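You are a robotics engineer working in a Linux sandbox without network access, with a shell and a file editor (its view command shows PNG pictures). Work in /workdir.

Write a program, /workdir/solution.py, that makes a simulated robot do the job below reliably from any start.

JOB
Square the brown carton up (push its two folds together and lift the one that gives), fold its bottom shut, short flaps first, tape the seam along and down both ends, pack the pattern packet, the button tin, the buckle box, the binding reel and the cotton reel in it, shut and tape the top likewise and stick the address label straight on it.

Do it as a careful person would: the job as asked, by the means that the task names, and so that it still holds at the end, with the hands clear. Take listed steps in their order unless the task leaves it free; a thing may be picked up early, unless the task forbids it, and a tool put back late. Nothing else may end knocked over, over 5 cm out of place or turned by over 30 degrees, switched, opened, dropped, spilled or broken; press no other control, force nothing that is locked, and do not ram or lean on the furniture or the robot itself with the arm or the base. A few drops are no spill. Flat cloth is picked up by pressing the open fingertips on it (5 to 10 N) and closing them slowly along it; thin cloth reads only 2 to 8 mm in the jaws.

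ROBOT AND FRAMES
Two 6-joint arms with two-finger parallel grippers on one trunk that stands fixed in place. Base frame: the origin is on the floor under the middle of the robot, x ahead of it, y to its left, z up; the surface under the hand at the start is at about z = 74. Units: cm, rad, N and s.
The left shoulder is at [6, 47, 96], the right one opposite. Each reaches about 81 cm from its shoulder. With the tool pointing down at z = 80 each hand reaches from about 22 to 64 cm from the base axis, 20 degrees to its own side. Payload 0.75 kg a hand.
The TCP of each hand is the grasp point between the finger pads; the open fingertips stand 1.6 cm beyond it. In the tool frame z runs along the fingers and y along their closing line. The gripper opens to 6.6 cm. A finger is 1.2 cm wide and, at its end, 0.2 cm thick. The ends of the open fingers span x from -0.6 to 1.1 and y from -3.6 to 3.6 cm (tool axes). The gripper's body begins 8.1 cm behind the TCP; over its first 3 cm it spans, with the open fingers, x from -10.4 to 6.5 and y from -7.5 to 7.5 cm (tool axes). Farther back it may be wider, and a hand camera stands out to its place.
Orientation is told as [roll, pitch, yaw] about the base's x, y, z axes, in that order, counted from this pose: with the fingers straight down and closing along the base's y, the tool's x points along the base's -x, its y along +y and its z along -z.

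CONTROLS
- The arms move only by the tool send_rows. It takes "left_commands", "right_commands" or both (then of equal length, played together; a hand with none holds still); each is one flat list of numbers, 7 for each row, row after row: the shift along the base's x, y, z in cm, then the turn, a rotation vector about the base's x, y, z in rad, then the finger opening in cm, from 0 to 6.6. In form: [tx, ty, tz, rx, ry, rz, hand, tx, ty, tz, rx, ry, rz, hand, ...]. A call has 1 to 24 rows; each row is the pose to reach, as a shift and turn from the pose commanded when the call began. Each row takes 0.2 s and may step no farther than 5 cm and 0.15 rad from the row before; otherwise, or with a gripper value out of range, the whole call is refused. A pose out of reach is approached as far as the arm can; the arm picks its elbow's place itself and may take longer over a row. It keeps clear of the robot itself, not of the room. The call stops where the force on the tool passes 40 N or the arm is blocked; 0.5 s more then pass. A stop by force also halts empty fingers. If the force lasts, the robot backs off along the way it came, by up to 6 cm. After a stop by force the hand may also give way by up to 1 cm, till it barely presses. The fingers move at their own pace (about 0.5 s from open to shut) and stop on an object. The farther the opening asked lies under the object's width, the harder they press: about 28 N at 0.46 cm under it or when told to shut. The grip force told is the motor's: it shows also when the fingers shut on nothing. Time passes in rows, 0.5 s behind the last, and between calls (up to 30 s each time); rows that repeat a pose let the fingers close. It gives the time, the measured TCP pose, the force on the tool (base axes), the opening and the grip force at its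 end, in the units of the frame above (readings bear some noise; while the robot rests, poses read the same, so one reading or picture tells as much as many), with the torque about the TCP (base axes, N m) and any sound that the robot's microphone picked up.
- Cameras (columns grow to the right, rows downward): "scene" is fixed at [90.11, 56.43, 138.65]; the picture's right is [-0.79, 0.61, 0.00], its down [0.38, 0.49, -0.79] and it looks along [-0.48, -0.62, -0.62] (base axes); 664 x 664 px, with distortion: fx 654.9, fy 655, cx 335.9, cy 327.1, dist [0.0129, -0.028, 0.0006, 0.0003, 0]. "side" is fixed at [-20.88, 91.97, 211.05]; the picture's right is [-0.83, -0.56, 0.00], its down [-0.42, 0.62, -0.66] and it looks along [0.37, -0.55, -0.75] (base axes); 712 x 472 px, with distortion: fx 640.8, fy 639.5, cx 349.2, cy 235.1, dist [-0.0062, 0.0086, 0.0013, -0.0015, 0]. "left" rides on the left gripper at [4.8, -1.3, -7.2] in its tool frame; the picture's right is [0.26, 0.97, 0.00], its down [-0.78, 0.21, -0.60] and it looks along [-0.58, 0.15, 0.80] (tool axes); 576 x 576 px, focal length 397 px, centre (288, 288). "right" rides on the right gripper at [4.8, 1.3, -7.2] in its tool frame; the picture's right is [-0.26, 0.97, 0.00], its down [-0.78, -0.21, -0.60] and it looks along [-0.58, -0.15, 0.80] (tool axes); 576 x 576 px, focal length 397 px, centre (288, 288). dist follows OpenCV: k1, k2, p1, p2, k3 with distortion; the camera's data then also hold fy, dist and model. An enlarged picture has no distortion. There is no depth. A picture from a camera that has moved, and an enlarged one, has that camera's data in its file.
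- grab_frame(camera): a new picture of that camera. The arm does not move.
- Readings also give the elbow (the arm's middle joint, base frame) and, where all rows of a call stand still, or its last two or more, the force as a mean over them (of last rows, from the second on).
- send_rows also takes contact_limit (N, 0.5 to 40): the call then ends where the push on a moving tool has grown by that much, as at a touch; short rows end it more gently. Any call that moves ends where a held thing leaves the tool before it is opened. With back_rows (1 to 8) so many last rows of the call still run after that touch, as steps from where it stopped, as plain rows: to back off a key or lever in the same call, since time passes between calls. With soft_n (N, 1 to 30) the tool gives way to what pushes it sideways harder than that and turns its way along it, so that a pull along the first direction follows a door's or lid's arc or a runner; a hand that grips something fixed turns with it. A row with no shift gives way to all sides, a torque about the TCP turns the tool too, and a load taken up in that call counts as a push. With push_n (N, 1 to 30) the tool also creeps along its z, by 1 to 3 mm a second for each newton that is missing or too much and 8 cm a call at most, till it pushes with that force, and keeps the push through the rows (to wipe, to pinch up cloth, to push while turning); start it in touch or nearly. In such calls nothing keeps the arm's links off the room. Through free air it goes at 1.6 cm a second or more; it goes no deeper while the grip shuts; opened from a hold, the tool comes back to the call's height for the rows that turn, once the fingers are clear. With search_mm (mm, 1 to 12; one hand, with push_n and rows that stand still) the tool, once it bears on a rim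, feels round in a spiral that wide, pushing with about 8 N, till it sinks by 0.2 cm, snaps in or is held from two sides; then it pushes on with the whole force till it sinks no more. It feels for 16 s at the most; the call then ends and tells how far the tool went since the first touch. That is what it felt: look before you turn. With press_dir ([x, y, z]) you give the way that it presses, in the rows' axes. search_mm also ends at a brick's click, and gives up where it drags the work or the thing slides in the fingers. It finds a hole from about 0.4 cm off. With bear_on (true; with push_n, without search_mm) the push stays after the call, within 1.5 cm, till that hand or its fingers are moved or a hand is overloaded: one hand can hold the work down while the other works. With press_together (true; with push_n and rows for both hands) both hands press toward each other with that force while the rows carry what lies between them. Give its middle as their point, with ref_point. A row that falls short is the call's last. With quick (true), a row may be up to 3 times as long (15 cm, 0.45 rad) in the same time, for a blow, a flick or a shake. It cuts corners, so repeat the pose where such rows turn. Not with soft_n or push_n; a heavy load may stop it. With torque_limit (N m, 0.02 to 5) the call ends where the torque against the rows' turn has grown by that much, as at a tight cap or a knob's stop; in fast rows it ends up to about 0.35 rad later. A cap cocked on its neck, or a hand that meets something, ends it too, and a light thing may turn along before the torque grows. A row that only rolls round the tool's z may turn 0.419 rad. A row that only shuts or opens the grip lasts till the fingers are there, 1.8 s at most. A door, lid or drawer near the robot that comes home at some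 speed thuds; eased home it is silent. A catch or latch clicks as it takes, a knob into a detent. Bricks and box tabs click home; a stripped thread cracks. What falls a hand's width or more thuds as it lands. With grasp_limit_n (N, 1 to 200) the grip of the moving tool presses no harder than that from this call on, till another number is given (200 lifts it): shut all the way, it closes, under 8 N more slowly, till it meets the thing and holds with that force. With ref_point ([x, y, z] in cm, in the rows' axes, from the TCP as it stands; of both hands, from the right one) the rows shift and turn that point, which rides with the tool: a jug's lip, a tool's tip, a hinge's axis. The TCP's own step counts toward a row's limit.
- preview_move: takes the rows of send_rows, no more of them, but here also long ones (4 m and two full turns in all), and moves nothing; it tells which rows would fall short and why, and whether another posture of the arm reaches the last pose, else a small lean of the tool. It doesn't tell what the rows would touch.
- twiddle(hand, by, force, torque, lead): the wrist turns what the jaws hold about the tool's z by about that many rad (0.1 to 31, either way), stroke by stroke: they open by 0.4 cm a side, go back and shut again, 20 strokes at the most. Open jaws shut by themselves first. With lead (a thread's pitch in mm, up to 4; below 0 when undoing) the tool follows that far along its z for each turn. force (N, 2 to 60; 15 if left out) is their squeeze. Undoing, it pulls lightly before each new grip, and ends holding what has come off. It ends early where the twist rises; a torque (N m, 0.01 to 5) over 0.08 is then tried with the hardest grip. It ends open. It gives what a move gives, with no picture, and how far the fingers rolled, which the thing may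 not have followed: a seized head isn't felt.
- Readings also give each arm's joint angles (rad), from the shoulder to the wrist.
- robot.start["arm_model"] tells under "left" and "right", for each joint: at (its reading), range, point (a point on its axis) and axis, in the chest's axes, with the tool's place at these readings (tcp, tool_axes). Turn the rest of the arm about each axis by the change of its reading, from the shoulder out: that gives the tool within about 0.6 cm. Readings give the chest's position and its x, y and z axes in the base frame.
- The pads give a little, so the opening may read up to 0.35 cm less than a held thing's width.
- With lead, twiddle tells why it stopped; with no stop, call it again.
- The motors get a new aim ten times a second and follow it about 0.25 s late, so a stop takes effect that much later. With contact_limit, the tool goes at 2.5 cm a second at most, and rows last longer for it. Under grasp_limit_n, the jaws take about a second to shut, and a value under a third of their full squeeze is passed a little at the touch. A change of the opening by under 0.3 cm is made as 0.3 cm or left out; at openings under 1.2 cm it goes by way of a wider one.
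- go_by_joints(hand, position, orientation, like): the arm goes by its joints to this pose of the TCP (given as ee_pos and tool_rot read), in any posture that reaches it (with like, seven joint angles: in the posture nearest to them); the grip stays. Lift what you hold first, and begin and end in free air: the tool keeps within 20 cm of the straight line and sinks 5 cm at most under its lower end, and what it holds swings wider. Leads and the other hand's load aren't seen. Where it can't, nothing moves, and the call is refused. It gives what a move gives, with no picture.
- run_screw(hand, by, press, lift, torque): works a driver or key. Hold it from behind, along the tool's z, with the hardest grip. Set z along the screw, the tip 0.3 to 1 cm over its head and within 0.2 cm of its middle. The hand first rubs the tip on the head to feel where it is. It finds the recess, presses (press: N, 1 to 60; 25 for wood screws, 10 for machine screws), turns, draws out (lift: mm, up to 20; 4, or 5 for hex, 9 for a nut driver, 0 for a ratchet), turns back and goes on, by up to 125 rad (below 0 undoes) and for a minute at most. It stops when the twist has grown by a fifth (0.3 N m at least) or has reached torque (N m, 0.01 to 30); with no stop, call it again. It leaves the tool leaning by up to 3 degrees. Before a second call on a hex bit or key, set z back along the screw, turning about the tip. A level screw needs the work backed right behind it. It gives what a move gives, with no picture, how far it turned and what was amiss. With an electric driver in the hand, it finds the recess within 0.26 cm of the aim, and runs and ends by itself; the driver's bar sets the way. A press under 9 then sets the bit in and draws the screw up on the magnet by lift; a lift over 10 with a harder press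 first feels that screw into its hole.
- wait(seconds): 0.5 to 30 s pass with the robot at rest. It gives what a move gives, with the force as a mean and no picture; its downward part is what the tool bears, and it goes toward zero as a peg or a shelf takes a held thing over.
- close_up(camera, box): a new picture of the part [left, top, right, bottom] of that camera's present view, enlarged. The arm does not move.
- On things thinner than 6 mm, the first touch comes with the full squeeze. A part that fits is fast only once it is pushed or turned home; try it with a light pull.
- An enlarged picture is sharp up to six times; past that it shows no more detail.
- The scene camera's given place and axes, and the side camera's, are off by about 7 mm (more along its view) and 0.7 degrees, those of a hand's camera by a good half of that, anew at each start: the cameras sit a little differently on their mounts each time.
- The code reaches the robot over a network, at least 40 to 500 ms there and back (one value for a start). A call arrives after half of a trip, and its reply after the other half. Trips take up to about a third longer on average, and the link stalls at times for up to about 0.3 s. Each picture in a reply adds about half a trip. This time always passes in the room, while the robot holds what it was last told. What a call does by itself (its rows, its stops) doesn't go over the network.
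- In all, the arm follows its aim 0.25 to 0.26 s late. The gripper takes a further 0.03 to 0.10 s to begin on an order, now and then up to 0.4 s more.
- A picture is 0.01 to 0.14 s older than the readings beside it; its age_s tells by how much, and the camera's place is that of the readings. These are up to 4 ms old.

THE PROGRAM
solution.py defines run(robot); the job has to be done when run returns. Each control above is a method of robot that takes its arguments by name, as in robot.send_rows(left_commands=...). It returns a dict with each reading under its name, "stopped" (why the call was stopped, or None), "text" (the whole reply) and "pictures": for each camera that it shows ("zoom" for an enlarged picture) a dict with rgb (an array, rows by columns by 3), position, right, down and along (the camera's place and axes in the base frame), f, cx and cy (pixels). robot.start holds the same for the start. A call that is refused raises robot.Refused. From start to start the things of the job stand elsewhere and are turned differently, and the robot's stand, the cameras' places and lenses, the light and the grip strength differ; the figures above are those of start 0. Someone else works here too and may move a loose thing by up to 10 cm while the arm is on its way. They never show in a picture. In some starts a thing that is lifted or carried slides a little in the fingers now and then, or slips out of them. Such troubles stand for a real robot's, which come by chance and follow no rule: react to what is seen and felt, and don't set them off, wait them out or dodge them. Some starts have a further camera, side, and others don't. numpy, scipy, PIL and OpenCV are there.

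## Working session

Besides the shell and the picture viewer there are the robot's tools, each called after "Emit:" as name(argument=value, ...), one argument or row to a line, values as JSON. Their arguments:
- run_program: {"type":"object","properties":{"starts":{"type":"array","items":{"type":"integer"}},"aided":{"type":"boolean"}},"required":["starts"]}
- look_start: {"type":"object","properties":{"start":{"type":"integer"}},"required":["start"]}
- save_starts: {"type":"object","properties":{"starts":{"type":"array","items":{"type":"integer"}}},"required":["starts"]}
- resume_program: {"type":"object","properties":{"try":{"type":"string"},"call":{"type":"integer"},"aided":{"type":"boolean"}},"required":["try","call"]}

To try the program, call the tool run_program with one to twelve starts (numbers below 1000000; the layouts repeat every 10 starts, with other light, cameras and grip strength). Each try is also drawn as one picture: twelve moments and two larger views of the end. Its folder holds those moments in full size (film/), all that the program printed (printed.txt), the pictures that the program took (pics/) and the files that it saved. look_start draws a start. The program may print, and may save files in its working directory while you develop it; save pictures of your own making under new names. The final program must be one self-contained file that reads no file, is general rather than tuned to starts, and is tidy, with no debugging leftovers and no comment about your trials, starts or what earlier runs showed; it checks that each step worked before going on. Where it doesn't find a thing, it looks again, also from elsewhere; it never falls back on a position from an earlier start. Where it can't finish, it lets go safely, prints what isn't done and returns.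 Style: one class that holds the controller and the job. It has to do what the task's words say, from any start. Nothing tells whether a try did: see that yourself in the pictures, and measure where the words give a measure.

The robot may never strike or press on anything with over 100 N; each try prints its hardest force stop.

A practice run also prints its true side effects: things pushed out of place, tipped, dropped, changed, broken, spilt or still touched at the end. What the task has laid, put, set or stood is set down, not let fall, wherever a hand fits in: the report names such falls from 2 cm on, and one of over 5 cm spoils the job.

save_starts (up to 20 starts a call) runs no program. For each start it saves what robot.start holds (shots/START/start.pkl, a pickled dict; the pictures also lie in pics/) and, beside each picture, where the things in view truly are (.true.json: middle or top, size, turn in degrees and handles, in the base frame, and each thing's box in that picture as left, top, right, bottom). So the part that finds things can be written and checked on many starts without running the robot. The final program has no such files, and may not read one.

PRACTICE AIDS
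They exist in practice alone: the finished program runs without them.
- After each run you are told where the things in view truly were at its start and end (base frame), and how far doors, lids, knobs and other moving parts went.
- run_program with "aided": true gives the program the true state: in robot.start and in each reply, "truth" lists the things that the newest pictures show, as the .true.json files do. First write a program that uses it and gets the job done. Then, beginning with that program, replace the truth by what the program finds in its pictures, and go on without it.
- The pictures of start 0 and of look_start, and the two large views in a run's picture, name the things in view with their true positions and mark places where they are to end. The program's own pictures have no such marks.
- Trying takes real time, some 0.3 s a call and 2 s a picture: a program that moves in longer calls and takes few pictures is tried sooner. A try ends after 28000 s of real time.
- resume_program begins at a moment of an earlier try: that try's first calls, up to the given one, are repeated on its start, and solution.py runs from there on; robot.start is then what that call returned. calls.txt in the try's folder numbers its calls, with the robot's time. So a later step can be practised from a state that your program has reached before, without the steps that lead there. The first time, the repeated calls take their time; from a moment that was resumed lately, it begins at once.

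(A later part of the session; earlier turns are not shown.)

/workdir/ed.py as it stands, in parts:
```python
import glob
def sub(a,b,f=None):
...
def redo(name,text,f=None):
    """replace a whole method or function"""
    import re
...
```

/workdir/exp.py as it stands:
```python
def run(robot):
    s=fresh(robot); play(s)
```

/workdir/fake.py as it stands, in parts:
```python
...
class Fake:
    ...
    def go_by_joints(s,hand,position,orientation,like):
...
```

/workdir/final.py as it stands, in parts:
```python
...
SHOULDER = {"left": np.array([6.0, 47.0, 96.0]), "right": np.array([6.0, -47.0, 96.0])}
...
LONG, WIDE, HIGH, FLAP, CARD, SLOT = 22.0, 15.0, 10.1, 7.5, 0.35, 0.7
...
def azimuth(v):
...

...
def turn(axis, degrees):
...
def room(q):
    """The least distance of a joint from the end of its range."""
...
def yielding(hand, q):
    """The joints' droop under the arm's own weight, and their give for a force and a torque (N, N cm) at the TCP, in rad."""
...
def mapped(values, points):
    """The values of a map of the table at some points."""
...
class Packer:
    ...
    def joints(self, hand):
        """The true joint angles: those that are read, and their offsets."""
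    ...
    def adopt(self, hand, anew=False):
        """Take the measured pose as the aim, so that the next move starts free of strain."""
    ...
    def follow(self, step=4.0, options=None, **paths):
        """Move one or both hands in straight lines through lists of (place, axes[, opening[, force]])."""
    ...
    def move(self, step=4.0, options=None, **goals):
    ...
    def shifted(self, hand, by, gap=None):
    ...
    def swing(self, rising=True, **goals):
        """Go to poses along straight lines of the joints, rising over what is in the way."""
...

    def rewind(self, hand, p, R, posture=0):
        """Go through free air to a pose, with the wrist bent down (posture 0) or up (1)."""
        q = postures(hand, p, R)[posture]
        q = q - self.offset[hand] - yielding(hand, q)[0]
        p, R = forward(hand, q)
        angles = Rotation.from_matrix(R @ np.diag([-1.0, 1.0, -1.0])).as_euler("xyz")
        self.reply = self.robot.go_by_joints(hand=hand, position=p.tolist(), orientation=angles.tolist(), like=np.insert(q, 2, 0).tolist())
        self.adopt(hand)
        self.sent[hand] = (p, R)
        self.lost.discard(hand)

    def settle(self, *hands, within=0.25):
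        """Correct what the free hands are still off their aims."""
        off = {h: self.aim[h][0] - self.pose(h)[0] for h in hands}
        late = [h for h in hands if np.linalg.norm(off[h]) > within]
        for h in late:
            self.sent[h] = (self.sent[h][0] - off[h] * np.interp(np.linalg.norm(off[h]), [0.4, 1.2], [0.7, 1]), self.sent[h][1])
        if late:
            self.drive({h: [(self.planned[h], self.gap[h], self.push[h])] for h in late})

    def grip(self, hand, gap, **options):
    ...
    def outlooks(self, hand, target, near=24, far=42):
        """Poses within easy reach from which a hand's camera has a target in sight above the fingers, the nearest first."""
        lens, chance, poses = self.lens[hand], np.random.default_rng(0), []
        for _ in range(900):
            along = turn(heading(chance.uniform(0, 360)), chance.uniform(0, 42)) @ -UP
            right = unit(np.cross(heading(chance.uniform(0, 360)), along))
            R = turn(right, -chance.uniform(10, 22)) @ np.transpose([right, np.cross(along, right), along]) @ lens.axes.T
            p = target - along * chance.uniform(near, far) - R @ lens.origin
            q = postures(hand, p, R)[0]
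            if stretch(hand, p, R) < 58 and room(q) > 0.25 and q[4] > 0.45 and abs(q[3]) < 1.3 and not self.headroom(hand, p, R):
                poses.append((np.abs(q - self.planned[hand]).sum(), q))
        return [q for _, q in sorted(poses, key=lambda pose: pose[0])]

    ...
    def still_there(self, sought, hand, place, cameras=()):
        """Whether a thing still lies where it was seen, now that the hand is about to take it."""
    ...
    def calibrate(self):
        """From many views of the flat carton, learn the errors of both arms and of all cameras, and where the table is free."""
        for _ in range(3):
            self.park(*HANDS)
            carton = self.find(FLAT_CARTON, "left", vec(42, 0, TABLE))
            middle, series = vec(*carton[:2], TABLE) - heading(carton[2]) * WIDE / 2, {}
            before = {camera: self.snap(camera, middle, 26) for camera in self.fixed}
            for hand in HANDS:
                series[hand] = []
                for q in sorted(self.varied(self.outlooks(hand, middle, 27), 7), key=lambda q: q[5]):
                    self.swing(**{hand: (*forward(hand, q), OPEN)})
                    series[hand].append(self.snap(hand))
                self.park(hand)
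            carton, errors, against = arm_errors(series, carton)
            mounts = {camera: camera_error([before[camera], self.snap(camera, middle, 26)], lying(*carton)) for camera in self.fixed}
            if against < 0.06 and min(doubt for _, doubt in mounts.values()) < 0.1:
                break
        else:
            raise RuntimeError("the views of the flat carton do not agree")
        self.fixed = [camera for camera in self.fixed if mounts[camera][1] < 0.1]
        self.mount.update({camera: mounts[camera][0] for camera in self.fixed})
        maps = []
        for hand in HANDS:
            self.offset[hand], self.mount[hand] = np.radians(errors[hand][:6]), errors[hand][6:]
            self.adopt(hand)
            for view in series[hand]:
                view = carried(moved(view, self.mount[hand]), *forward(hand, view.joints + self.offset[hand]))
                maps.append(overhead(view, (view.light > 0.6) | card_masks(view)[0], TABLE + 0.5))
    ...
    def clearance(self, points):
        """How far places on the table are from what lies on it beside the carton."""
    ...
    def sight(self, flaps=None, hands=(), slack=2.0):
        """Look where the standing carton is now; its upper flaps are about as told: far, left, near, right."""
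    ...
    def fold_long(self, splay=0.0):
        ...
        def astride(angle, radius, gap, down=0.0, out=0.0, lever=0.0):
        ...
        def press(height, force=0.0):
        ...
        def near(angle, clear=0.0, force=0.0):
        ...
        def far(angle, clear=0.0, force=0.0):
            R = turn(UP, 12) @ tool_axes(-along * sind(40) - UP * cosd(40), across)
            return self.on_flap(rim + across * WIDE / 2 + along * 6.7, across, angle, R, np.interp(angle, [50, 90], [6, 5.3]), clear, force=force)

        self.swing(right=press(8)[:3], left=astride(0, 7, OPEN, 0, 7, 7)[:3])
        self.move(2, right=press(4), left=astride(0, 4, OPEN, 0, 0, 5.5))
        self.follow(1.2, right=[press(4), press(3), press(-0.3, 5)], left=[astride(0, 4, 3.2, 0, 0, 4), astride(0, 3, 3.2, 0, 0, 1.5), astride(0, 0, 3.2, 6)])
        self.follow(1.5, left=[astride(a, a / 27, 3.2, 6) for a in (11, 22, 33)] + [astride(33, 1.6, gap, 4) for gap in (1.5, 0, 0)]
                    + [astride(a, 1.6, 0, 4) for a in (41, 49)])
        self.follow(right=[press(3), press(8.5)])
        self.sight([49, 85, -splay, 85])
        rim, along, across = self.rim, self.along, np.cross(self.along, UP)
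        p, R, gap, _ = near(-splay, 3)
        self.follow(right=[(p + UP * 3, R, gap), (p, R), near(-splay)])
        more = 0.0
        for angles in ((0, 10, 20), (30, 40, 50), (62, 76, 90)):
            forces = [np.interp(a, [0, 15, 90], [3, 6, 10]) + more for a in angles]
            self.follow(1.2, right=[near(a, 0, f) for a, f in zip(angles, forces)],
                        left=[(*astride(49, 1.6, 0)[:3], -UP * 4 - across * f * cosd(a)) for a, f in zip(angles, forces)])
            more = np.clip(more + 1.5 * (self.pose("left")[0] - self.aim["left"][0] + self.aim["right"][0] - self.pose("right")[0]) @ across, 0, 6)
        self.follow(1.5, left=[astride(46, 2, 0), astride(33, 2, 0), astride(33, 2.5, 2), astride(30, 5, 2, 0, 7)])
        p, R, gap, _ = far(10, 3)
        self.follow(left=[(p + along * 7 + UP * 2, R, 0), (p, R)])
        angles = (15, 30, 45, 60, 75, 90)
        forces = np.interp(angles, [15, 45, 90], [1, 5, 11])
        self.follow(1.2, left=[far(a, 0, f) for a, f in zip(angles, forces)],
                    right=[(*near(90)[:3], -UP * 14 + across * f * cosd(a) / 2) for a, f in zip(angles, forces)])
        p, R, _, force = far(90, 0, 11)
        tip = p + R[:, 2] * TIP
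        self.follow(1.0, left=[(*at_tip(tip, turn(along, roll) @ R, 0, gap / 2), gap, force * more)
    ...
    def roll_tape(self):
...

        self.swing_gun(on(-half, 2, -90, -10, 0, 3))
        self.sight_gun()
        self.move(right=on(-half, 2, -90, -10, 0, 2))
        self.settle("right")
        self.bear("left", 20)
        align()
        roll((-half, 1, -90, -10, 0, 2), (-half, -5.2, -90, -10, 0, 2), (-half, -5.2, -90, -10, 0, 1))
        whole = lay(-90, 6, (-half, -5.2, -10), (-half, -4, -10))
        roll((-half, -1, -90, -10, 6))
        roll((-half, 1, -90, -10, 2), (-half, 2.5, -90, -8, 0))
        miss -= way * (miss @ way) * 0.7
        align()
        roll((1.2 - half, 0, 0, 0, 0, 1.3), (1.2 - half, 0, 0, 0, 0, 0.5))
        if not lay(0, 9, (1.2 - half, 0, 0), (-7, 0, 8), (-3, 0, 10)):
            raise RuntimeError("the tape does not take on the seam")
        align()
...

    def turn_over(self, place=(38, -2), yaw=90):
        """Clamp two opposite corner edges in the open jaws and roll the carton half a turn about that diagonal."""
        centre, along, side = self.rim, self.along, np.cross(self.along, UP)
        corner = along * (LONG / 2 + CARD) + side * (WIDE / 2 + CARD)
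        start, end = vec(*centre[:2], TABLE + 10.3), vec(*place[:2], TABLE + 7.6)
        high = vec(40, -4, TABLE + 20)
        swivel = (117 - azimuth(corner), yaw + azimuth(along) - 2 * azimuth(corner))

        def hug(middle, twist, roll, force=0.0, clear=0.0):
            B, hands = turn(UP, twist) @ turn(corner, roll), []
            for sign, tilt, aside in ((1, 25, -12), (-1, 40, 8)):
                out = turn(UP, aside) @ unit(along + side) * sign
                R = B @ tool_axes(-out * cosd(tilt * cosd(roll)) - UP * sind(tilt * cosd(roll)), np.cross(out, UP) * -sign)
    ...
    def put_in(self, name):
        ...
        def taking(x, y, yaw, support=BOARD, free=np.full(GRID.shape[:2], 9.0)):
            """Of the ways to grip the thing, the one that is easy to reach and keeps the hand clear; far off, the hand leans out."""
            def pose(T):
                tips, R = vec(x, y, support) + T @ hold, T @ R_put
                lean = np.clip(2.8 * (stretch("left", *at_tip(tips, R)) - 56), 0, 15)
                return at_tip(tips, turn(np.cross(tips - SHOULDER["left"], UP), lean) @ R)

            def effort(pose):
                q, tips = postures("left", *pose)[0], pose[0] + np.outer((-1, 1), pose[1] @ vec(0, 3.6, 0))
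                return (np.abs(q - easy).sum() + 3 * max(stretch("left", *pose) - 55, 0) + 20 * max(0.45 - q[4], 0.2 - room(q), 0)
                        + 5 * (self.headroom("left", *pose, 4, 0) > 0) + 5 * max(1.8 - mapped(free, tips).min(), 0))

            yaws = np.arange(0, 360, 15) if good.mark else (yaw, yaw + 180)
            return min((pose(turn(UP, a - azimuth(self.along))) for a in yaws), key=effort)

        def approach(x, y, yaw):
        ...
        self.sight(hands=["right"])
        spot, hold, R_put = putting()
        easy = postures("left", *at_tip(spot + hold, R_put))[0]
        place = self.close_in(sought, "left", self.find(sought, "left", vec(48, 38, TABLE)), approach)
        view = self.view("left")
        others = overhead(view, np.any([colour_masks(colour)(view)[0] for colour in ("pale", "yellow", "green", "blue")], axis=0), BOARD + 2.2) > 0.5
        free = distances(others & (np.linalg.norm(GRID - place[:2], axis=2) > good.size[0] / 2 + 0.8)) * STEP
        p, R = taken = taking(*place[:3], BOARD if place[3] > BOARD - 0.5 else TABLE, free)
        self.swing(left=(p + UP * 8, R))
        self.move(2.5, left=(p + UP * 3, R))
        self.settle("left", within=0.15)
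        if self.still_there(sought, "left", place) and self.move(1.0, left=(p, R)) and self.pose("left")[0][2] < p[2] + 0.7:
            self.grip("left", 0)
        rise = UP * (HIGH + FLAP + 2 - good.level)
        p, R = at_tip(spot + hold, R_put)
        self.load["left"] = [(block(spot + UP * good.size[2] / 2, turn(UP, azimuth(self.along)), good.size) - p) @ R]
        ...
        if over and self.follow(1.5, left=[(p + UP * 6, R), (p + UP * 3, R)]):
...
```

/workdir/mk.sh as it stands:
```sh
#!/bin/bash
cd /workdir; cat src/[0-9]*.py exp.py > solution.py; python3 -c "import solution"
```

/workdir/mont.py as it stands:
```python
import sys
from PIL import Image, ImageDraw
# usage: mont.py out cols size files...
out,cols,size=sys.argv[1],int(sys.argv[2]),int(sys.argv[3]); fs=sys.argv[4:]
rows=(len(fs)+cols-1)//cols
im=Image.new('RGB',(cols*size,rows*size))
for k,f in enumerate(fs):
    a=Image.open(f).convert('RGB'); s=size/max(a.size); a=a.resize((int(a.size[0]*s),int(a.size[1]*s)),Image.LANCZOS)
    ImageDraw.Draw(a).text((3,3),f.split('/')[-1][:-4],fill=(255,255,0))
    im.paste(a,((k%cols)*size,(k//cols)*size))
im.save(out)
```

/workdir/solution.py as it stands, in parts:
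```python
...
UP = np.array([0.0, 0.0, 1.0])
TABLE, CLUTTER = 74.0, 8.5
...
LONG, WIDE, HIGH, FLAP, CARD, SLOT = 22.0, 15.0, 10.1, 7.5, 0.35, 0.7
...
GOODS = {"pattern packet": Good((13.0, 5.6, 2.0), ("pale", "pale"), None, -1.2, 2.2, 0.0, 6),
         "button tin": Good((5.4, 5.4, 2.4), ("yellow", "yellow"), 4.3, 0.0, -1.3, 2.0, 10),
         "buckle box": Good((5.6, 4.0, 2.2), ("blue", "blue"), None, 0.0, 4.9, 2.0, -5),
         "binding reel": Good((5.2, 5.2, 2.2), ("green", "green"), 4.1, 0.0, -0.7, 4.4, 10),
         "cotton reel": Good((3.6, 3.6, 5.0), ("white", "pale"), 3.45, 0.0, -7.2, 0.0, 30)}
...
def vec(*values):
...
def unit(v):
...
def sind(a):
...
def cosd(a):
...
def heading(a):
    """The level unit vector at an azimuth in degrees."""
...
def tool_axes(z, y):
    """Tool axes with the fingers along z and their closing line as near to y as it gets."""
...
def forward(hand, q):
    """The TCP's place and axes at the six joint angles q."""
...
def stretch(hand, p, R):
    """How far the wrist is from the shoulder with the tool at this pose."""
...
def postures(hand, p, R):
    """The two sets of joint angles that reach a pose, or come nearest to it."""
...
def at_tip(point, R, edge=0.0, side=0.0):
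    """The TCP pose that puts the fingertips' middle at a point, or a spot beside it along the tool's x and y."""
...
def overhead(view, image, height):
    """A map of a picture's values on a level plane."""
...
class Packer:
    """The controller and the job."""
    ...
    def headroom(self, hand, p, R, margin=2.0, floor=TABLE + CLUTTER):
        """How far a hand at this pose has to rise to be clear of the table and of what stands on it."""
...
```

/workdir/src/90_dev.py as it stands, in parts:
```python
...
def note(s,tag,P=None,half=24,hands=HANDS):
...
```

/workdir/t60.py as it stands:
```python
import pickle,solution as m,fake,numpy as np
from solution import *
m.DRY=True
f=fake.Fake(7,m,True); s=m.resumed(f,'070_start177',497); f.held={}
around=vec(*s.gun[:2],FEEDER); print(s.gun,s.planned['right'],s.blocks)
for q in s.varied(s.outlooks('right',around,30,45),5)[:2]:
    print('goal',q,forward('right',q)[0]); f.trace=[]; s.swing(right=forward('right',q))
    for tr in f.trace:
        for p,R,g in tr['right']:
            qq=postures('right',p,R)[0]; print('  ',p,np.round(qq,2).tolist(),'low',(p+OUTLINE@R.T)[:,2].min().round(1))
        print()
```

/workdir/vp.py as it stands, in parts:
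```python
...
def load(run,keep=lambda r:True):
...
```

```bash
cd /workdir; sed -i 's/f.held={}$/f.held={}; f.near=1/' t60.py; python3 t60.py | cut -c1-120; d=runs/070_start177/pics; python3 mont.py v/m.png 3 500 $d/547_zoom.png $d/548_zoom.png $d/551_right.png $d/554_right.png $d/560_right.png $d/561_zoom.png; sed -n '498,512p' runs/070_start177/calls.txt | tr '\n' ';'
```

```text
[ 44.5 -35.3   9.4] [-0.2 -0.3  1.8 -0.   1.6 -0.2] {'stand': (array([0., 0., 0.]), array([1., 0., 0.]), 18, 70, 84), 'f
goal [ 0.4 -0.3  1.8 -0.1  1.6 -0.1] [ 31.4 -37.2 110.1]
  call 1 <module>:7  r: w43.4 room0.58 q4 1.61 jump0.14 q=[0.44, -0.32, 1.74, -0.11, 1.62, -0.12]
   [ 33.2 -49.2 109.3] [-0.05, -0.32, 1.8, -0.04, 1.61, -0.15] low 107.5
   [ 33.4 -46.2 109.7] [0.07, -0.32, 1.78, -0.06, 1.61, -0.14] low 107.9
   [ 33.3 -43.1 110.2] [0.2, -0.32, 1.77, -0.08, 1.62, -0.13] low 108.3
   [ 32.8 -40.  110.6] [0.32, -0.32, 1.76, -0.09, 1.62, -0.13] low 108.7
   [ 32.  -37.  111.1] [0.44, -0.32, 1.74, -0.11, 1.62, -0.12] low 109.1

goal [ 1.7 -1.1  2.8 -1.2  1.5 -1.8] [ 23.6 -37.9 104.2]
  call 2 <module>:7  r: w42.1 room0.38 q4 1.45 jump0.08 q=[1.64, -1.05, 2.73, -1.18, 1.45, -1.74]
  call 3 <module>:7  r: w16.9 room0.33 q4 1.45 jump0.07 q=[1.69, -1.08, 2.77, -1.23, 1.45, -1.8]
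   [ 30.9 -37.1 110.2] [0.5, -0.35, 1.8, -0.16, 1.61, -0.2] low 108.1
   [ 30.  -37.1 109.9] [0.55, -0.38, 1.84, -0.2, 1.6, -0.27] low 107.6
   [ 29.2 -37.2 109.6] [0.6, -0.41, 1.88, -0.25, 1.6, -0.33] low 107.2
   [ 28.4 -37.3 109.3] [0.65, -0.44, 1.92, -0.29, 1.59, -0.4] low 106.8
   [ 27.7 -37.4 109.1] [0.7, -0.47, 1.96, -0.34, 1.58, -0.47] low 106.4
   [ 27.1 -37.6 108.8] [0.75, -0.51, 2.0, -0.38, 1.58, -0.53] low 106.0
   [ 26.5 -37.8 108.5] [0.79, -0.54, 2.04, -0.42, 1.57, -0.6] low 105.7
   [ 26.  -38.  108.3] [0.84, -0.57, 2.08, -0.47, 1.56, -0.67] low 105.5
   [ 25.6 -38.2 108.1] [0.89, -0.6, 2.12, -0.51, 1.56, -0.73] low 105.2
   [ 25.3 -38.4 107.8] [0.94, -0.62, 2.16, -0.56, 1.55, -0.8] low 105.0
   [ 25.  -38.6 107.6] [0.99, -0.65, 2.2, -0.6, 1.54, -0.87] low 104.9
   [ 24.7 -38.8 107.4] [1.04, -0.68, 2.24, -0.65, 1.54, -0.93] low 104.8
   [ 24.5 -38.9 107.2] [1.09, -0.71, 2.29, -0.69, 1.53, -1.0] low 104.7
   [ 24.4 -39.  107. ] [1.14, -0.74, 2.33, -0.74, 1.52, -1.07] low 104.6
   [ 24.3 -39.1 106.8] [1.19, -0.77, 2.37, -0.78, 1.52, -1.13] low 104.6
   [ 24.2 -39.1 106.7] [1.24, -0.8, 2.41, -0.82, 1.51, -1.2] low 104.6
   [ 24.1 -39.1 106.5] [1.29, -0.83, 2.45, -0.87, 1.5, -1.27] low 104.6
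   [ 24.1 -39.  106.3] [1.34, -0.87, 2.49, -0.91, 1.5, -1.33] low 104.0
   [ 24.  -38.9 106.1] [1.39, -0.9, 2.53, -0.96, 1.49, -1.4] low 103.2
   [ 24.  -38.7 105.9] [1.44, -0.93, 2.57, -1.0, 1.48, -1.47] low 102.5
   [ 24.  -38.5 105.7] [1.49, -0.96, 2.61, -1.05, 1.48, -1.53] low 101.8
   [ 23.9 -38.2 105.5] [1.54, -0.99, 2.65, -1.09, 1.47, -1.6] low 100.8
   [ 23.8 -37.9 105.3] [1.59, -1.02, 2.69, -1.14, 1.46, -1.67] low 100.0
   [ 23.7 -37.5 105.1] [1.64, -1.05, 2.73, -1.18, 1.45, -1.74] low 99.2

   [ 23.6 -37.  104.9] [1.69, -1.08, 2.77, -1.23, 1.45, -1.8] low 98.4

498 760.4 s close_up;499 760.7 s close_up;500 762.7 s send_rows;501 762.8 s grab_frame;502 768.6 s send_rows;503 772.3 s send_rows;504 772.4 s grab_frame;505 773.5 s go_by_joints;506 778.9 s send_rows;507 780.7 s send_rows;508 784.9 s go_by_joints;509 786.2 s send_rows;510 786.4 s grab_frame;511 786.6 s close_up;512 786.8 s close_up;
```

View /workdir/v/m.png

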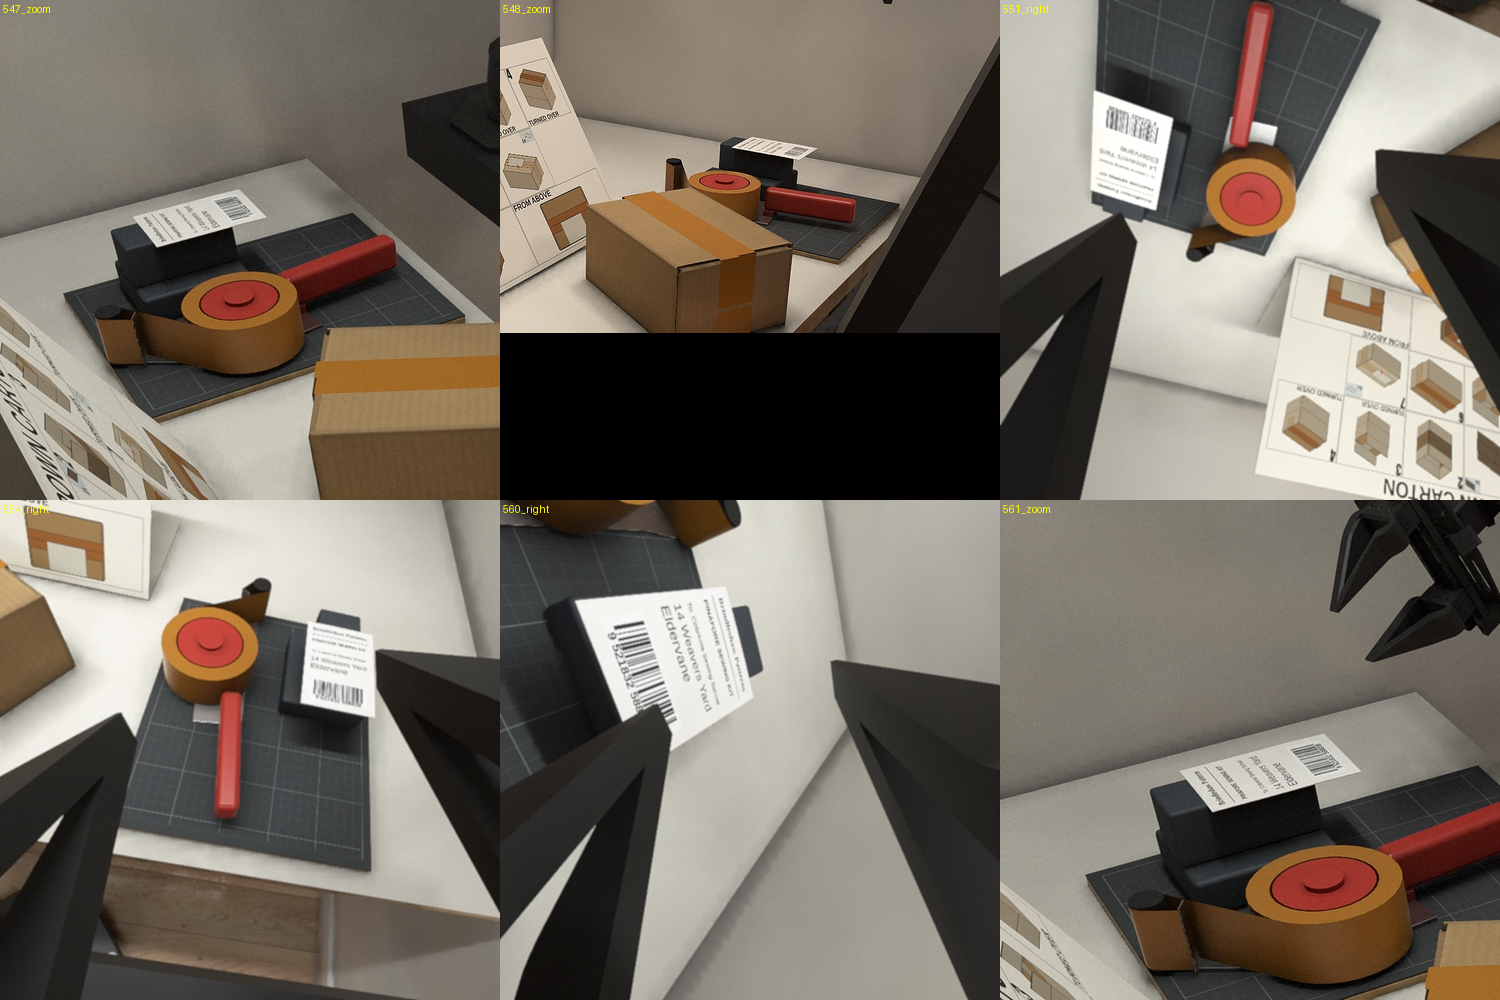

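```bash
cd /workdir; cat > t61.py <<'E'
import sys; sys.argv=['dry.py','q','3','7','0']
import solution as m,numpy as np
from solution import *
O0=m.Packer.rewind
def rewind(s,hand,p,R,posture=0):
    q0=s.planned[hand]; q1=postures(hand,p,R)[posture]; P=[forward(hand,q0+(q1-q0)*f) for f in np.linspace(0,1,21)]
    a,b=P[0][0],P[-1][0]; u=unit(b-a); dev=max(np.linalg.norm(x[0]-a-u*np.clip((x[0]-a)@u,0,np.linalg.norm(b-a))) for x in P)
    print('  REWIND',hand,np.round(q0,2).tolist(),np.round(q1,2).tolist(),f'dev{dev:.0f} sink{min(a[2],b[2])-min(x[0][2] for x in P):.0f} need{max(s.headroom(hand,*x) for x in P):.0f} mid',P[10][0],'a',a,'b',b)
    O0(s,hand,p,R,posture)
m.Packer.rewind=rewind
exec(open('dry.py').read())
E
python3 t61.py | cut -c1-260
```

```text
start 3
  REWIND left [-0.19, -0.31, 1.83, -0.0, 1.62, -0.19] [0.49, 0.11, 2.2, -1.62, -0.94, -2.19] dev22 sink0 need0 mid [ 53.5  44.8 105.8] a [ 32.  52. 108.] b [33.4 14.3 96.6]
  REWIND left [1.3, 0.04, 2.39, 1.19, -0.7, -0.74] [-0.19, -0.31, 1.83, -0.0, 1.62, -0.19] dev11 sink0 need0 mid [ 40.   20.1 101. ] a [28.4 11.3 94.6] b [ 32.  52. 108.]
  call 138 spread:1464  HANDS 1.5 apart
  call 143 approach:1496  l: w59.9 room0.46 q4 1.03 jump0.19 q=[0.37, 0.77, 1.04, -0.15, 1.03, 1.33]
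  call 144 put_in:1512  l: w59.9 room0.23 q4 1.09 jump0.13 q=[0.28, 0.99, 0.67, -0.12, 1.17, 1.22]
  REWIND right [-0.19, -0.31, 1.83, -0.0, 1.62, -0.19] [-0.31, -0.12, 2.81, -0.8, -0.8, 2.04] dev12 sink0 need0 mid [ 41.4 -59.3  95.8] a [ 32. -52. 108.] b [ 38.3 -46.6  91.4]
  call 306 label:1604  r: w48.8 room0.36 q4 0.45 jump0.57 q=[1.39, 0.6, 1.47, 1.99, -1.47, 0.64]
  REWIND right [1.28, 0.01, 2.22, 1.92, -1.33, 0.73] [-0.19, -0.31, 1.83, 0.0, 1.62, -0.19] dev18 sink0 need0 mid [ 46.2 -19.9 110.2] a [ 32.1 -23.8  99.6] b [ 32. -52. 108.]
  calls 324 time 684
start 7
  REWIND left [-0.19, -0.31, 1.83, -0.0, 1.62, -0.19] [0.49, 0.11, 2.2, -1.62, -0.94, -2.19] dev22 sink0 need0 mid [ 53.5  44.8 105.8] a [ 32.  52. 108.] b [33.4 14.3 96.6]
  REWIND left [1.3, 0.04, 2.39, 1.19, -0.7, -0.74] [-0.19, -0.31, 1.83, -0.0, 1.62, -0.19] dev11 sink0 need0 mid [ 40.   20.1 101. ] a [28.4 11.3 94.6] b [ 32.  52. 108.]
  call 138 spread:1464  HANDS 1.4 apart
  REWIND right [-0.19, -0.31, 1.83, -0.0, 1.62, -0.19] [-0.46, -0.11, 2.8, -0.98, -0.85, 2.1] dev14 sink0 need0 mid [ 40.8 -62.6  96.3] a [ 32. -52. 108.] b [ 37.6 -48.9  91.4]
  call 305 label:1604  r: w48.8 room0.36 q4 0.44 jump0.59 q=[1.39, 0.6, 1.47, 1.99, -1.47, 0.64]
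  REWIND right [1.28, 0.01, 2.22, 1.92, -1.33, 0.73] [-0.19, -0.31, 1.83, 0.0, 1.62, -0.19] dev18 sink0 need0 mid [ 46.2 -19.9 110.2] a [ 32.1 -23.8  99.6] b [ 32. -52. 108.]
  calls 323 time 671
start 0
  call 58 fold_long:1154  HANDS 1.4 apart
  REWIND left [-0.19, -0.31, 1.83, -0.0, 1.62, -0.19] [0.49, 0.11, 2.2, -1.62, -0.94, -2.19] dev22 sink0 need0 mid [ 53.5  44.8 105.8] a [ 32.  52. 108.] b [33.4 14.3 96.6]
  REWIND left [1.3, 0.04, 2.39, 1.19, -0.7, -0.74] [-0.19, -0.31, 1.83, -0.0, 1.62, -0.19] dev11 sink0 need0 mid [ 40.   20.1 101. ] a [28.4 11.3 94.6] b [ 32.  52. 108.]
  call 133 spread:1464  HANDS 1.5 apart
  REWIND right [-0.19, -0.31, 1.83, -0.0, 1.62, -0.19] [-0.58, -0.03, 2.69, -1.04, -0.85, 2.14] dev13 sink0 need0 mid [ 41.4 -65.3  96.9] a [ 32. -52. 108.] b [ 39.7 -53.3  91.4]
  call 301 label:1604  r: w48.8 room0.36 q4 0.45 jump0.50 q=[1.39, 0.6, 1.47, 1.99, -1.47, 0.64]
  REWIND right [1.28, 0.01, 2.22, 1.92, -1.33, 0.73] [-0.19, -0.31, 1.83, 0.0, 1.62, -0.19] dev18 sink0 need0 mid [ 46.2 -19.9 110.2] a [ 32.1 -23.8  99.6] b [ 32. -52. 108.]
  calls 319 time 658
```

```bash
cd /workdir; cat > t62.py <<'E'
import pickle,solution as m,numpy as np,cv2
from solution import *
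from vp import sheet
ims=[]
for S in range(10):
    st=pickle.load(open(f'shots/{S}/start.pkl','rb')); p=st['pictures']['scene']
    v=SimpleNamespace(origin=vec(*p['position']),axes=np.transpose([p['right'],p['down'],p['along']]),f=p['f'],centre=vec(p['cx'],p['cy']))
    im=np.stack([np.nan_to_num(overhead(v,p['rgb'][...,c],74)) for c in range(3)],-1).astype(np.uint8)[:110,60:260]
    im=cv2.resize(im,None,fx=3,fy=3)
    for x in (20,25,30,35): cv2.line(im,(0,(x-10)*6),(600,(x-10)*6),(255,0,0) if x==30 else (0,0,255),1)
    ims.append(im)
cv2.imwrite('v/m.png',np.vstack([np.hstack(ims[i:i+2]) for i in range(0,10,2)])[...,::-1])
E
python3 t62.py
```

```text
(no output)
```

View /workdir/v/m.png

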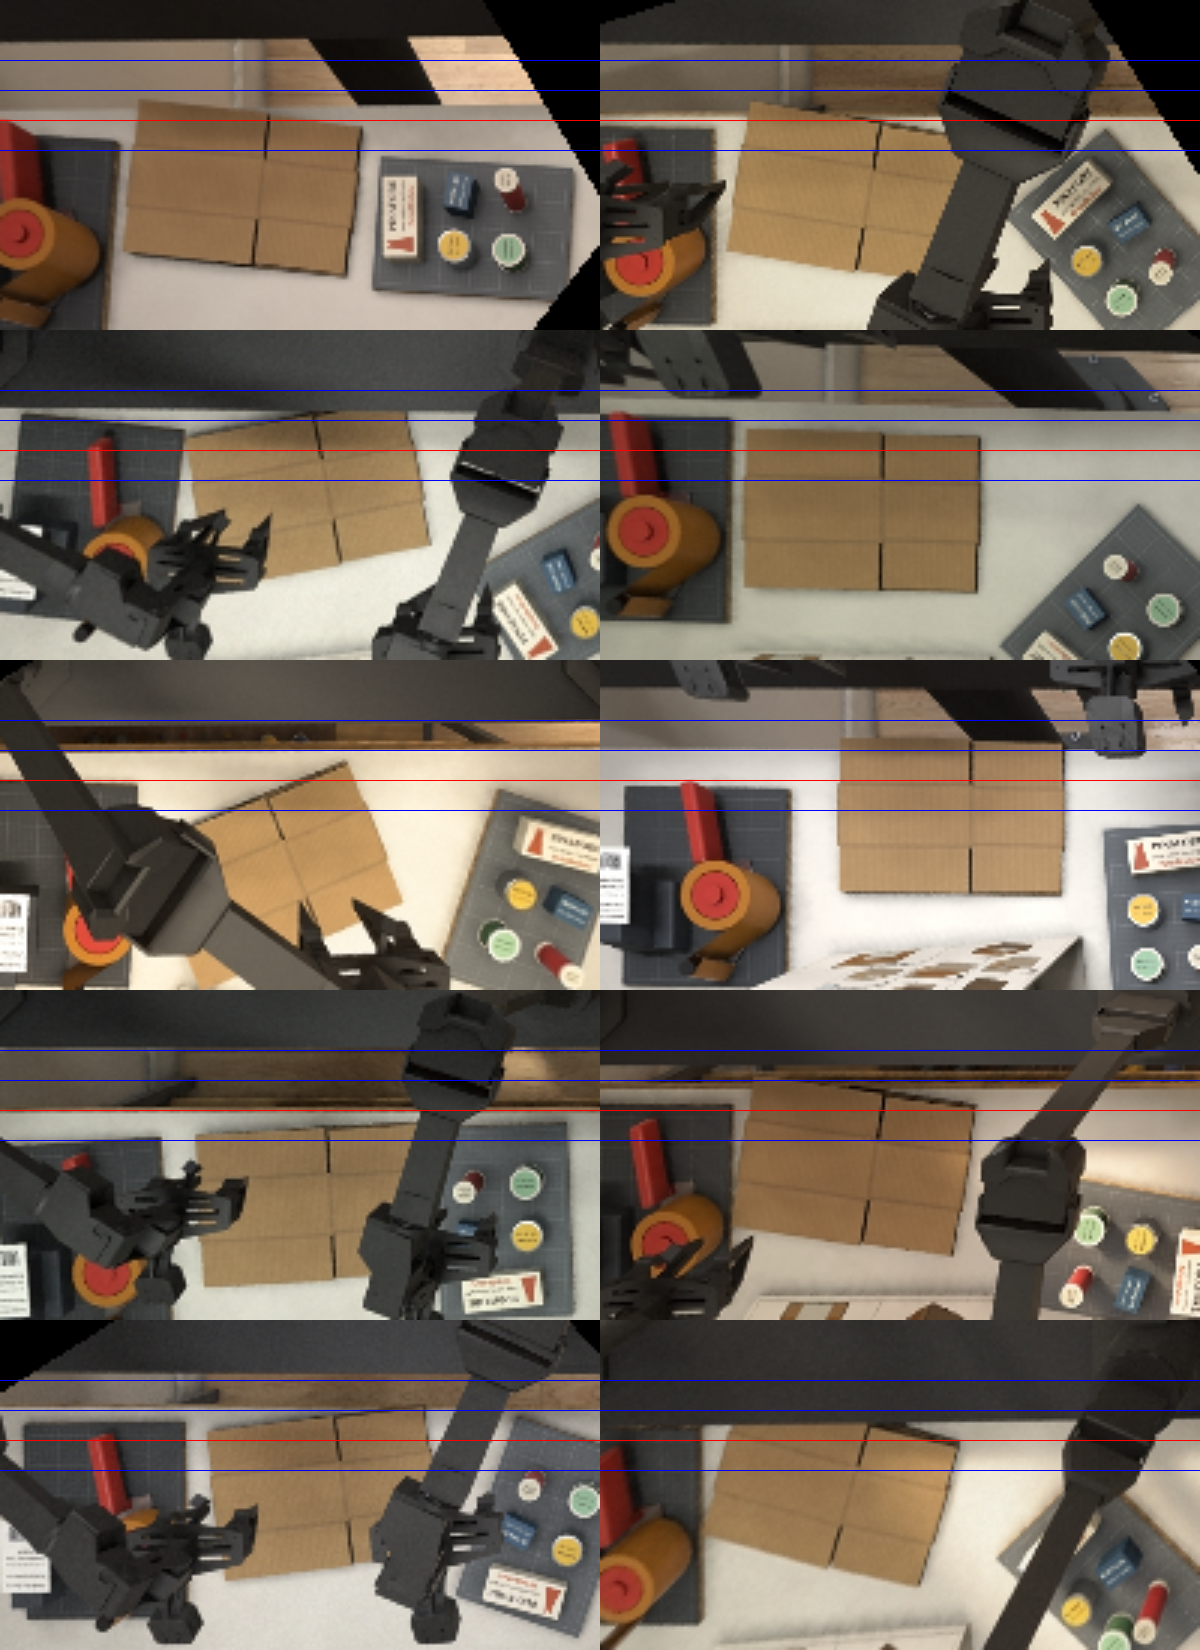

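```bash
cd /workdir; cat > t63.py <<'E'
from solution import *
for c in [(39.7,-0.4),(39.7,-2.5),(38,-2),(37,-3.6),(36,-5.2),(36,-6),(35.5,-6.8)]:
  for yaw in (87,):
    along=heading(yaw); o=[]
    for n,good in GOODS.items():
        R=tool_axes(-UP*cosd(good.lean)-along*sind(good.lean),np.cross(along,UP)); spot=vec(*c,TABLE+2*CARD+good.level)+along*good.place
        hold=along*good.grip+UP*max(1.5,good.size[2]-0.8)+R[:,2]*0.7; p,R=at_tip(spot+hold,R)
        o.append(vec(stretch('left',p,R),stretch('left',p+UP*(HIGH+FLAP+2-good.level),R)))
    print(c,*o)
E
python3 t63.py
```

```text
(39.7, -0.4) [56.  59.7] [56.7 60.3] [56.2 59.7] [56.4 59.8] [55.9 59.7]
(39.7, -2.5) [57.7 61.3] [58.4 61.9] [57.8 61.3] [58.1 61.4] [57.6 61.2]
(38, -2) [56.3 59.9] [57.  60.6] [56.4 60. ] [56.7 60.1] [56.2 59.9]
(37, -3.6) [57.1 60.7] [57.8 61.3] [57.2 60.7] [57.5 60.8] [57.  60.6]
(36, -5.2) [57.9 61.4] [58.7 62.1] [58.  61.5] [58.3 61.6] [57.8 61.4]
(36, -6) [58.6 62.1] [59.3 62.7] [58.7 62.1] [59.  62.2] [58.5 62.1]
(35.5, -6.8) [59.  62.5] [59.8 63.1] [59.2 62.6] [59.4 62.6] [58.9 62.5]
```

```bash
cd /workdir; export PYTHONPATH=/workdir:$PYTHONPATH; cat > /tmp/e.py <<'E'
from ed import *
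redo('rewind','''
    def rewind(self, hand, p, R, posture=0):
        """Go through free air to a pose, with the wrist bent down (posture 0) or up (1); a long way is gone in two halves."""
        def go(q):
            q = q - self.offset[hand] - yielding(hand, q)[0]
            p, R = forward(hand, q)
            angles = Rotation.from_matrix(R @ np.diag([-1.0, 1.0, -1.0])).as_euler("xyz")
            self.reply = self.robot.go_by_joints(hand=hand, position=p.tolist(), orientation=angles.tolist(),
                                                 like=np.insert(q, 2, 0).tolist())
            self.adopt(hand)
            self.sent[hand] = (p, R)

        start, end = self.joints(hand), postures(hand, p, R)[posture]
        if np.abs(end - start).max() > 1:
            with suppress(self.robot.Refused):
                go((start + end) / 2)
        go(end)
        self.lost.discard(hand)
''')
sub('''    def settle(self, *hands, within=0.25):
        """Correct what the free hands are still off their aims."""
        off = {h: self.aim[h][0] - self.pose(h)[0] for h in hands}
''','''    def lag(self, hand):
        """From where a hand is to where it should be."""
        return self.aim[hand][0] - self.pose(hand)[0]

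    def settle(self, *hands, within=0.25):
        """Correct what the free hands are still off their aims."""
        off = {h: self.lag(h) for h in hands}
''')
sub('if stretch(hand, p, R) < 58 and room(q)','if 28 < stretch(hand, p, R) < 58 and room(q)')
# long flaps
sub('''[astride(a, 1.6, 0, 4) for a in (41, 49)])''','''[astride(a, 1.6, 0, 7) for a in (41, 49)])''')
sub('''        self.follow(right=[press(3), press(8.5)])
        self.sight([49, 85, -splay, 85])
        rim, along, across = self.rim, self.along, np.cross(self.along, UP)
        p, R, gap, _ = near(-splay, 3)
        self.follow(right=[(p + UP * 3, R, gap), (p, R), near(-splay)])
        more = 0.0
        for angles in ((0, 10, 20), (30, 40, 50), (62, 76, 90)):
            forces = [np.interp(a, [0, 15, 90], [3, 6, 10]) + more for a in angles]
            self.follow(1.2, right=[near(a, 0, f) for a, f in zip(angles, forces)],
                        left=[(*astride(49, 1.6, 0)[:3], -UP * 4 - across * f * cosd(a)) for a, f in zip(angles, forces)])
            more = np.clip(more + 1.5 * (self.pose("left")[0] - self.aim["left"][0] + self.aim["right"][0] - self.pose("right")[0]) @ across, 0, 6)
            self.note(f"near {more:.1f}", rim, 18)
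''','''        for _ in range(3):
            self.move(right=self.shifted("right", UP * 10.5))
            with suppress(RuntimeError):
                self.sight([49, 85, -splay, 85])
            rim, along, across, more = self.rim, self.along, np.cross(self.along, UP), 0.0
            p, R, gap, _ = near(-splay, 3)
            self.follow(right=[(p + UP * 5.5, R, gap), (p, R), near(-splay)])
            for angles in ((0, 10, 20), (30, 40, 50), (62, 76, 90)):
                forces = [np.interp(a, [0, 15, 90], [3, 6, 10]) + more for a in angles]
                self.follow(1.2, right=[near(a, 0, f) for a, f in zip(angles, forces)],
                            left=[(*astride(49, 1.6, 0)[:3], -UP * 4 - across * f * cosd(a)) for a, f in zip(angles, forces)])
                more = np.clip(more + 1.5 * (self.lag("right") - self.lag("left")) @ across, 0, 6)
                self.note(f"near {more:.1f}", rim, 18)
            if self.lag("right")[2] < 0.9:
                break
        else:
            raise RuntimeError("the near long flap is not under the fingers")
''')
# turning over
sub('''    def turn_over(self, place=(38, -2), yaw=90):
        """Clamp two opposite corner edges in the open jaws and roll the carton half a turn about that diagonal."""
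        centre,''','''    def packing_place(self):
        """A place within the left hand's reach that leaves it room between the carton and the goods."""
        def spare(place):
            left, right = (self.clearance(place + [(x, y) for x in (-WIDE / 2, 0, WIDE / 2)]).min() for y in (LONG / 2, -LONG / 2))
            return min(left - 7, right - 0.5, 0)

        return max((vec(38 - step, -2 - 1.5 * step) for step in range(4)), key=spare)

    def turn_over(self, yaw=90):
        """Clamp two opposite corner edges in the open jaws and roll the carton half a turn about that diagonal."""
        place = self.packing_place()
        centre,''')
sub('''start, end = vec(*centre[:2], TABLE + 10.3), vec(*place[:2], TABLE + 7.6)''','''start, end = vec(*centre[:2], TABLE + 10.3), vec(*place, TABLE + 7.6)''')
# taking
sub('''            """Of the ways to grip the thing, the one that is easy to reach and keeps the hand clear; far off, the hand leans out."""
            def pose(T):
                tips, R = vec(x, y, support) + T @ hold, T @ R_put
                lean = np.clip(2.8 * (stretch("left", *at_tip(tips, R)) - 56), 0, 15)
                return at_tip(tips, turn(np.cross(tips - SHOULDER["left"], UP), lean) @ R)

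            def effort(pose):
                q, tips = postures("left", *pose)[0], pose[0] + np.outer((-1, 1), pose[1] @ vec(0, 3.6, 0))
                return (np.abs(q - easy).sum() + 3 * max(stretch("left", *pose) - 55, 0) + 20 * max(0.45 - q[4], 0.2 - room(q), 0)
                        + 5 * (self.headroom("left", *pose, 4, 0) > 0) + 5 * max(1.8 - mapped(free, tips).min(), 0))

            yaws = np.arange(0, 360, 15) if good.mark else (yaw, yaw + 180)
            return min((pose(turn(UP, a - azimuth(self.along))) for a in yaws), key=effort)
''','''            """Of the ways to grip the thing, the one that is easy to reach and keeps the hand clear.

            The hand leans out for a thing far off, and away from the carton for one close to that."""
            def option(T, aside):
                tips, R = vec(x, y, support) + T @ hold, T @ R_put
                lean = np.clip(2.8 * (stretch("left", *at_tip(tips, R)) - 56), 0, 15)
                p, R = at_tip(tips, turn(np.cross(UP, self.along), aside) @ turn(np.cross(tips - SHOULDER["left"], UP), lean) @ R)
                q, between = postures("left", p, R)[0], mapped(free, p + np.outer((-1, 1), R @ vec(0, 3.6, 0))).min()
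                close = sum(cost for margin, cost in ((4, 2), (2.5, 5), (1.5, 12)) if self.headroom("left", p, R, margin, 0))
                awkward = np.abs(q - easy).sum() + 3 * max(stretch("left", p, R) - 55, 0) + 20 * max(0.45 - q[4], 0.2 - room(q), 0)
                return close + awkward + 5 * max(1.8 - between, 0) + aside * (0.6 + lean), p, R

            yaws = np.arange(0, 360, 15) if good.mark else (yaw, yaw + 180)
            options = [option(turn(UP, a - azimuth(self.along)), aside) for a in yaws for aside in (0, 5, 10)]
            return min(options, key=lambda option: option[0])[1:]
''')
sub('''        self.swing(left=(p + UP * 8, R))
        self.move(2.5, left=(p + UP * 3, R))
        self.settle("left", within=0.15)
        if self.still_there(sought, "left", place) and self.move(1.0, left=(p, R)) and self.pose("left")[0][2] < p[2] + 0.7:
            self.grip("left", 0)
''','''        if self.swing(left=(p + UP * 8, R)) and self.move(2.5, left=(p + UP * 3, R)) and np.linalg.norm(self.lag("left")) < 1.6:
            self.settle("left", within=0.15)
            if self.still_there(sought, "left", place) and self.move(1.0, left=(p, R)) and self.lag("left")[2] > -0.7:
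                self.grip("left", 0)
''')
sub('(-half, -5.2, -10), (-half, -4, -10))','(-half, -5.2, -10), (-half, -3.7, -10))')
E
python3 /tmp/e.py; ./mk.sh; python3 dry.py q 0 1 6 9 2>&1 | cut -c1-200
```

```text
start 0
  calls 64 time 131 TROUBLE fold the bottom shut RuntimeError('the near long flap is not under the fingers') ['fold_bottom:1199', 'fold_long:1158']

start 1
  calls 69 time 143 TROUBLE fold the bottom shut RuntimeError('the near long flap is not under the fingers') ['fold_bottom:1199', 'fold_long:1158']

start 6
  calls 69 time 143 TROUBLE fold the bottom shut RuntimeError('the near long flap is not under the fingers') ['fold_bottom:1199', 'fold_long:1158']

start 9
  calls 69 time 144 TROUBLE fold the bottom shut RuntimeError('the near long flap is not under the fingers') ['fold_bottom:1199', 'fold_long:1158']
```

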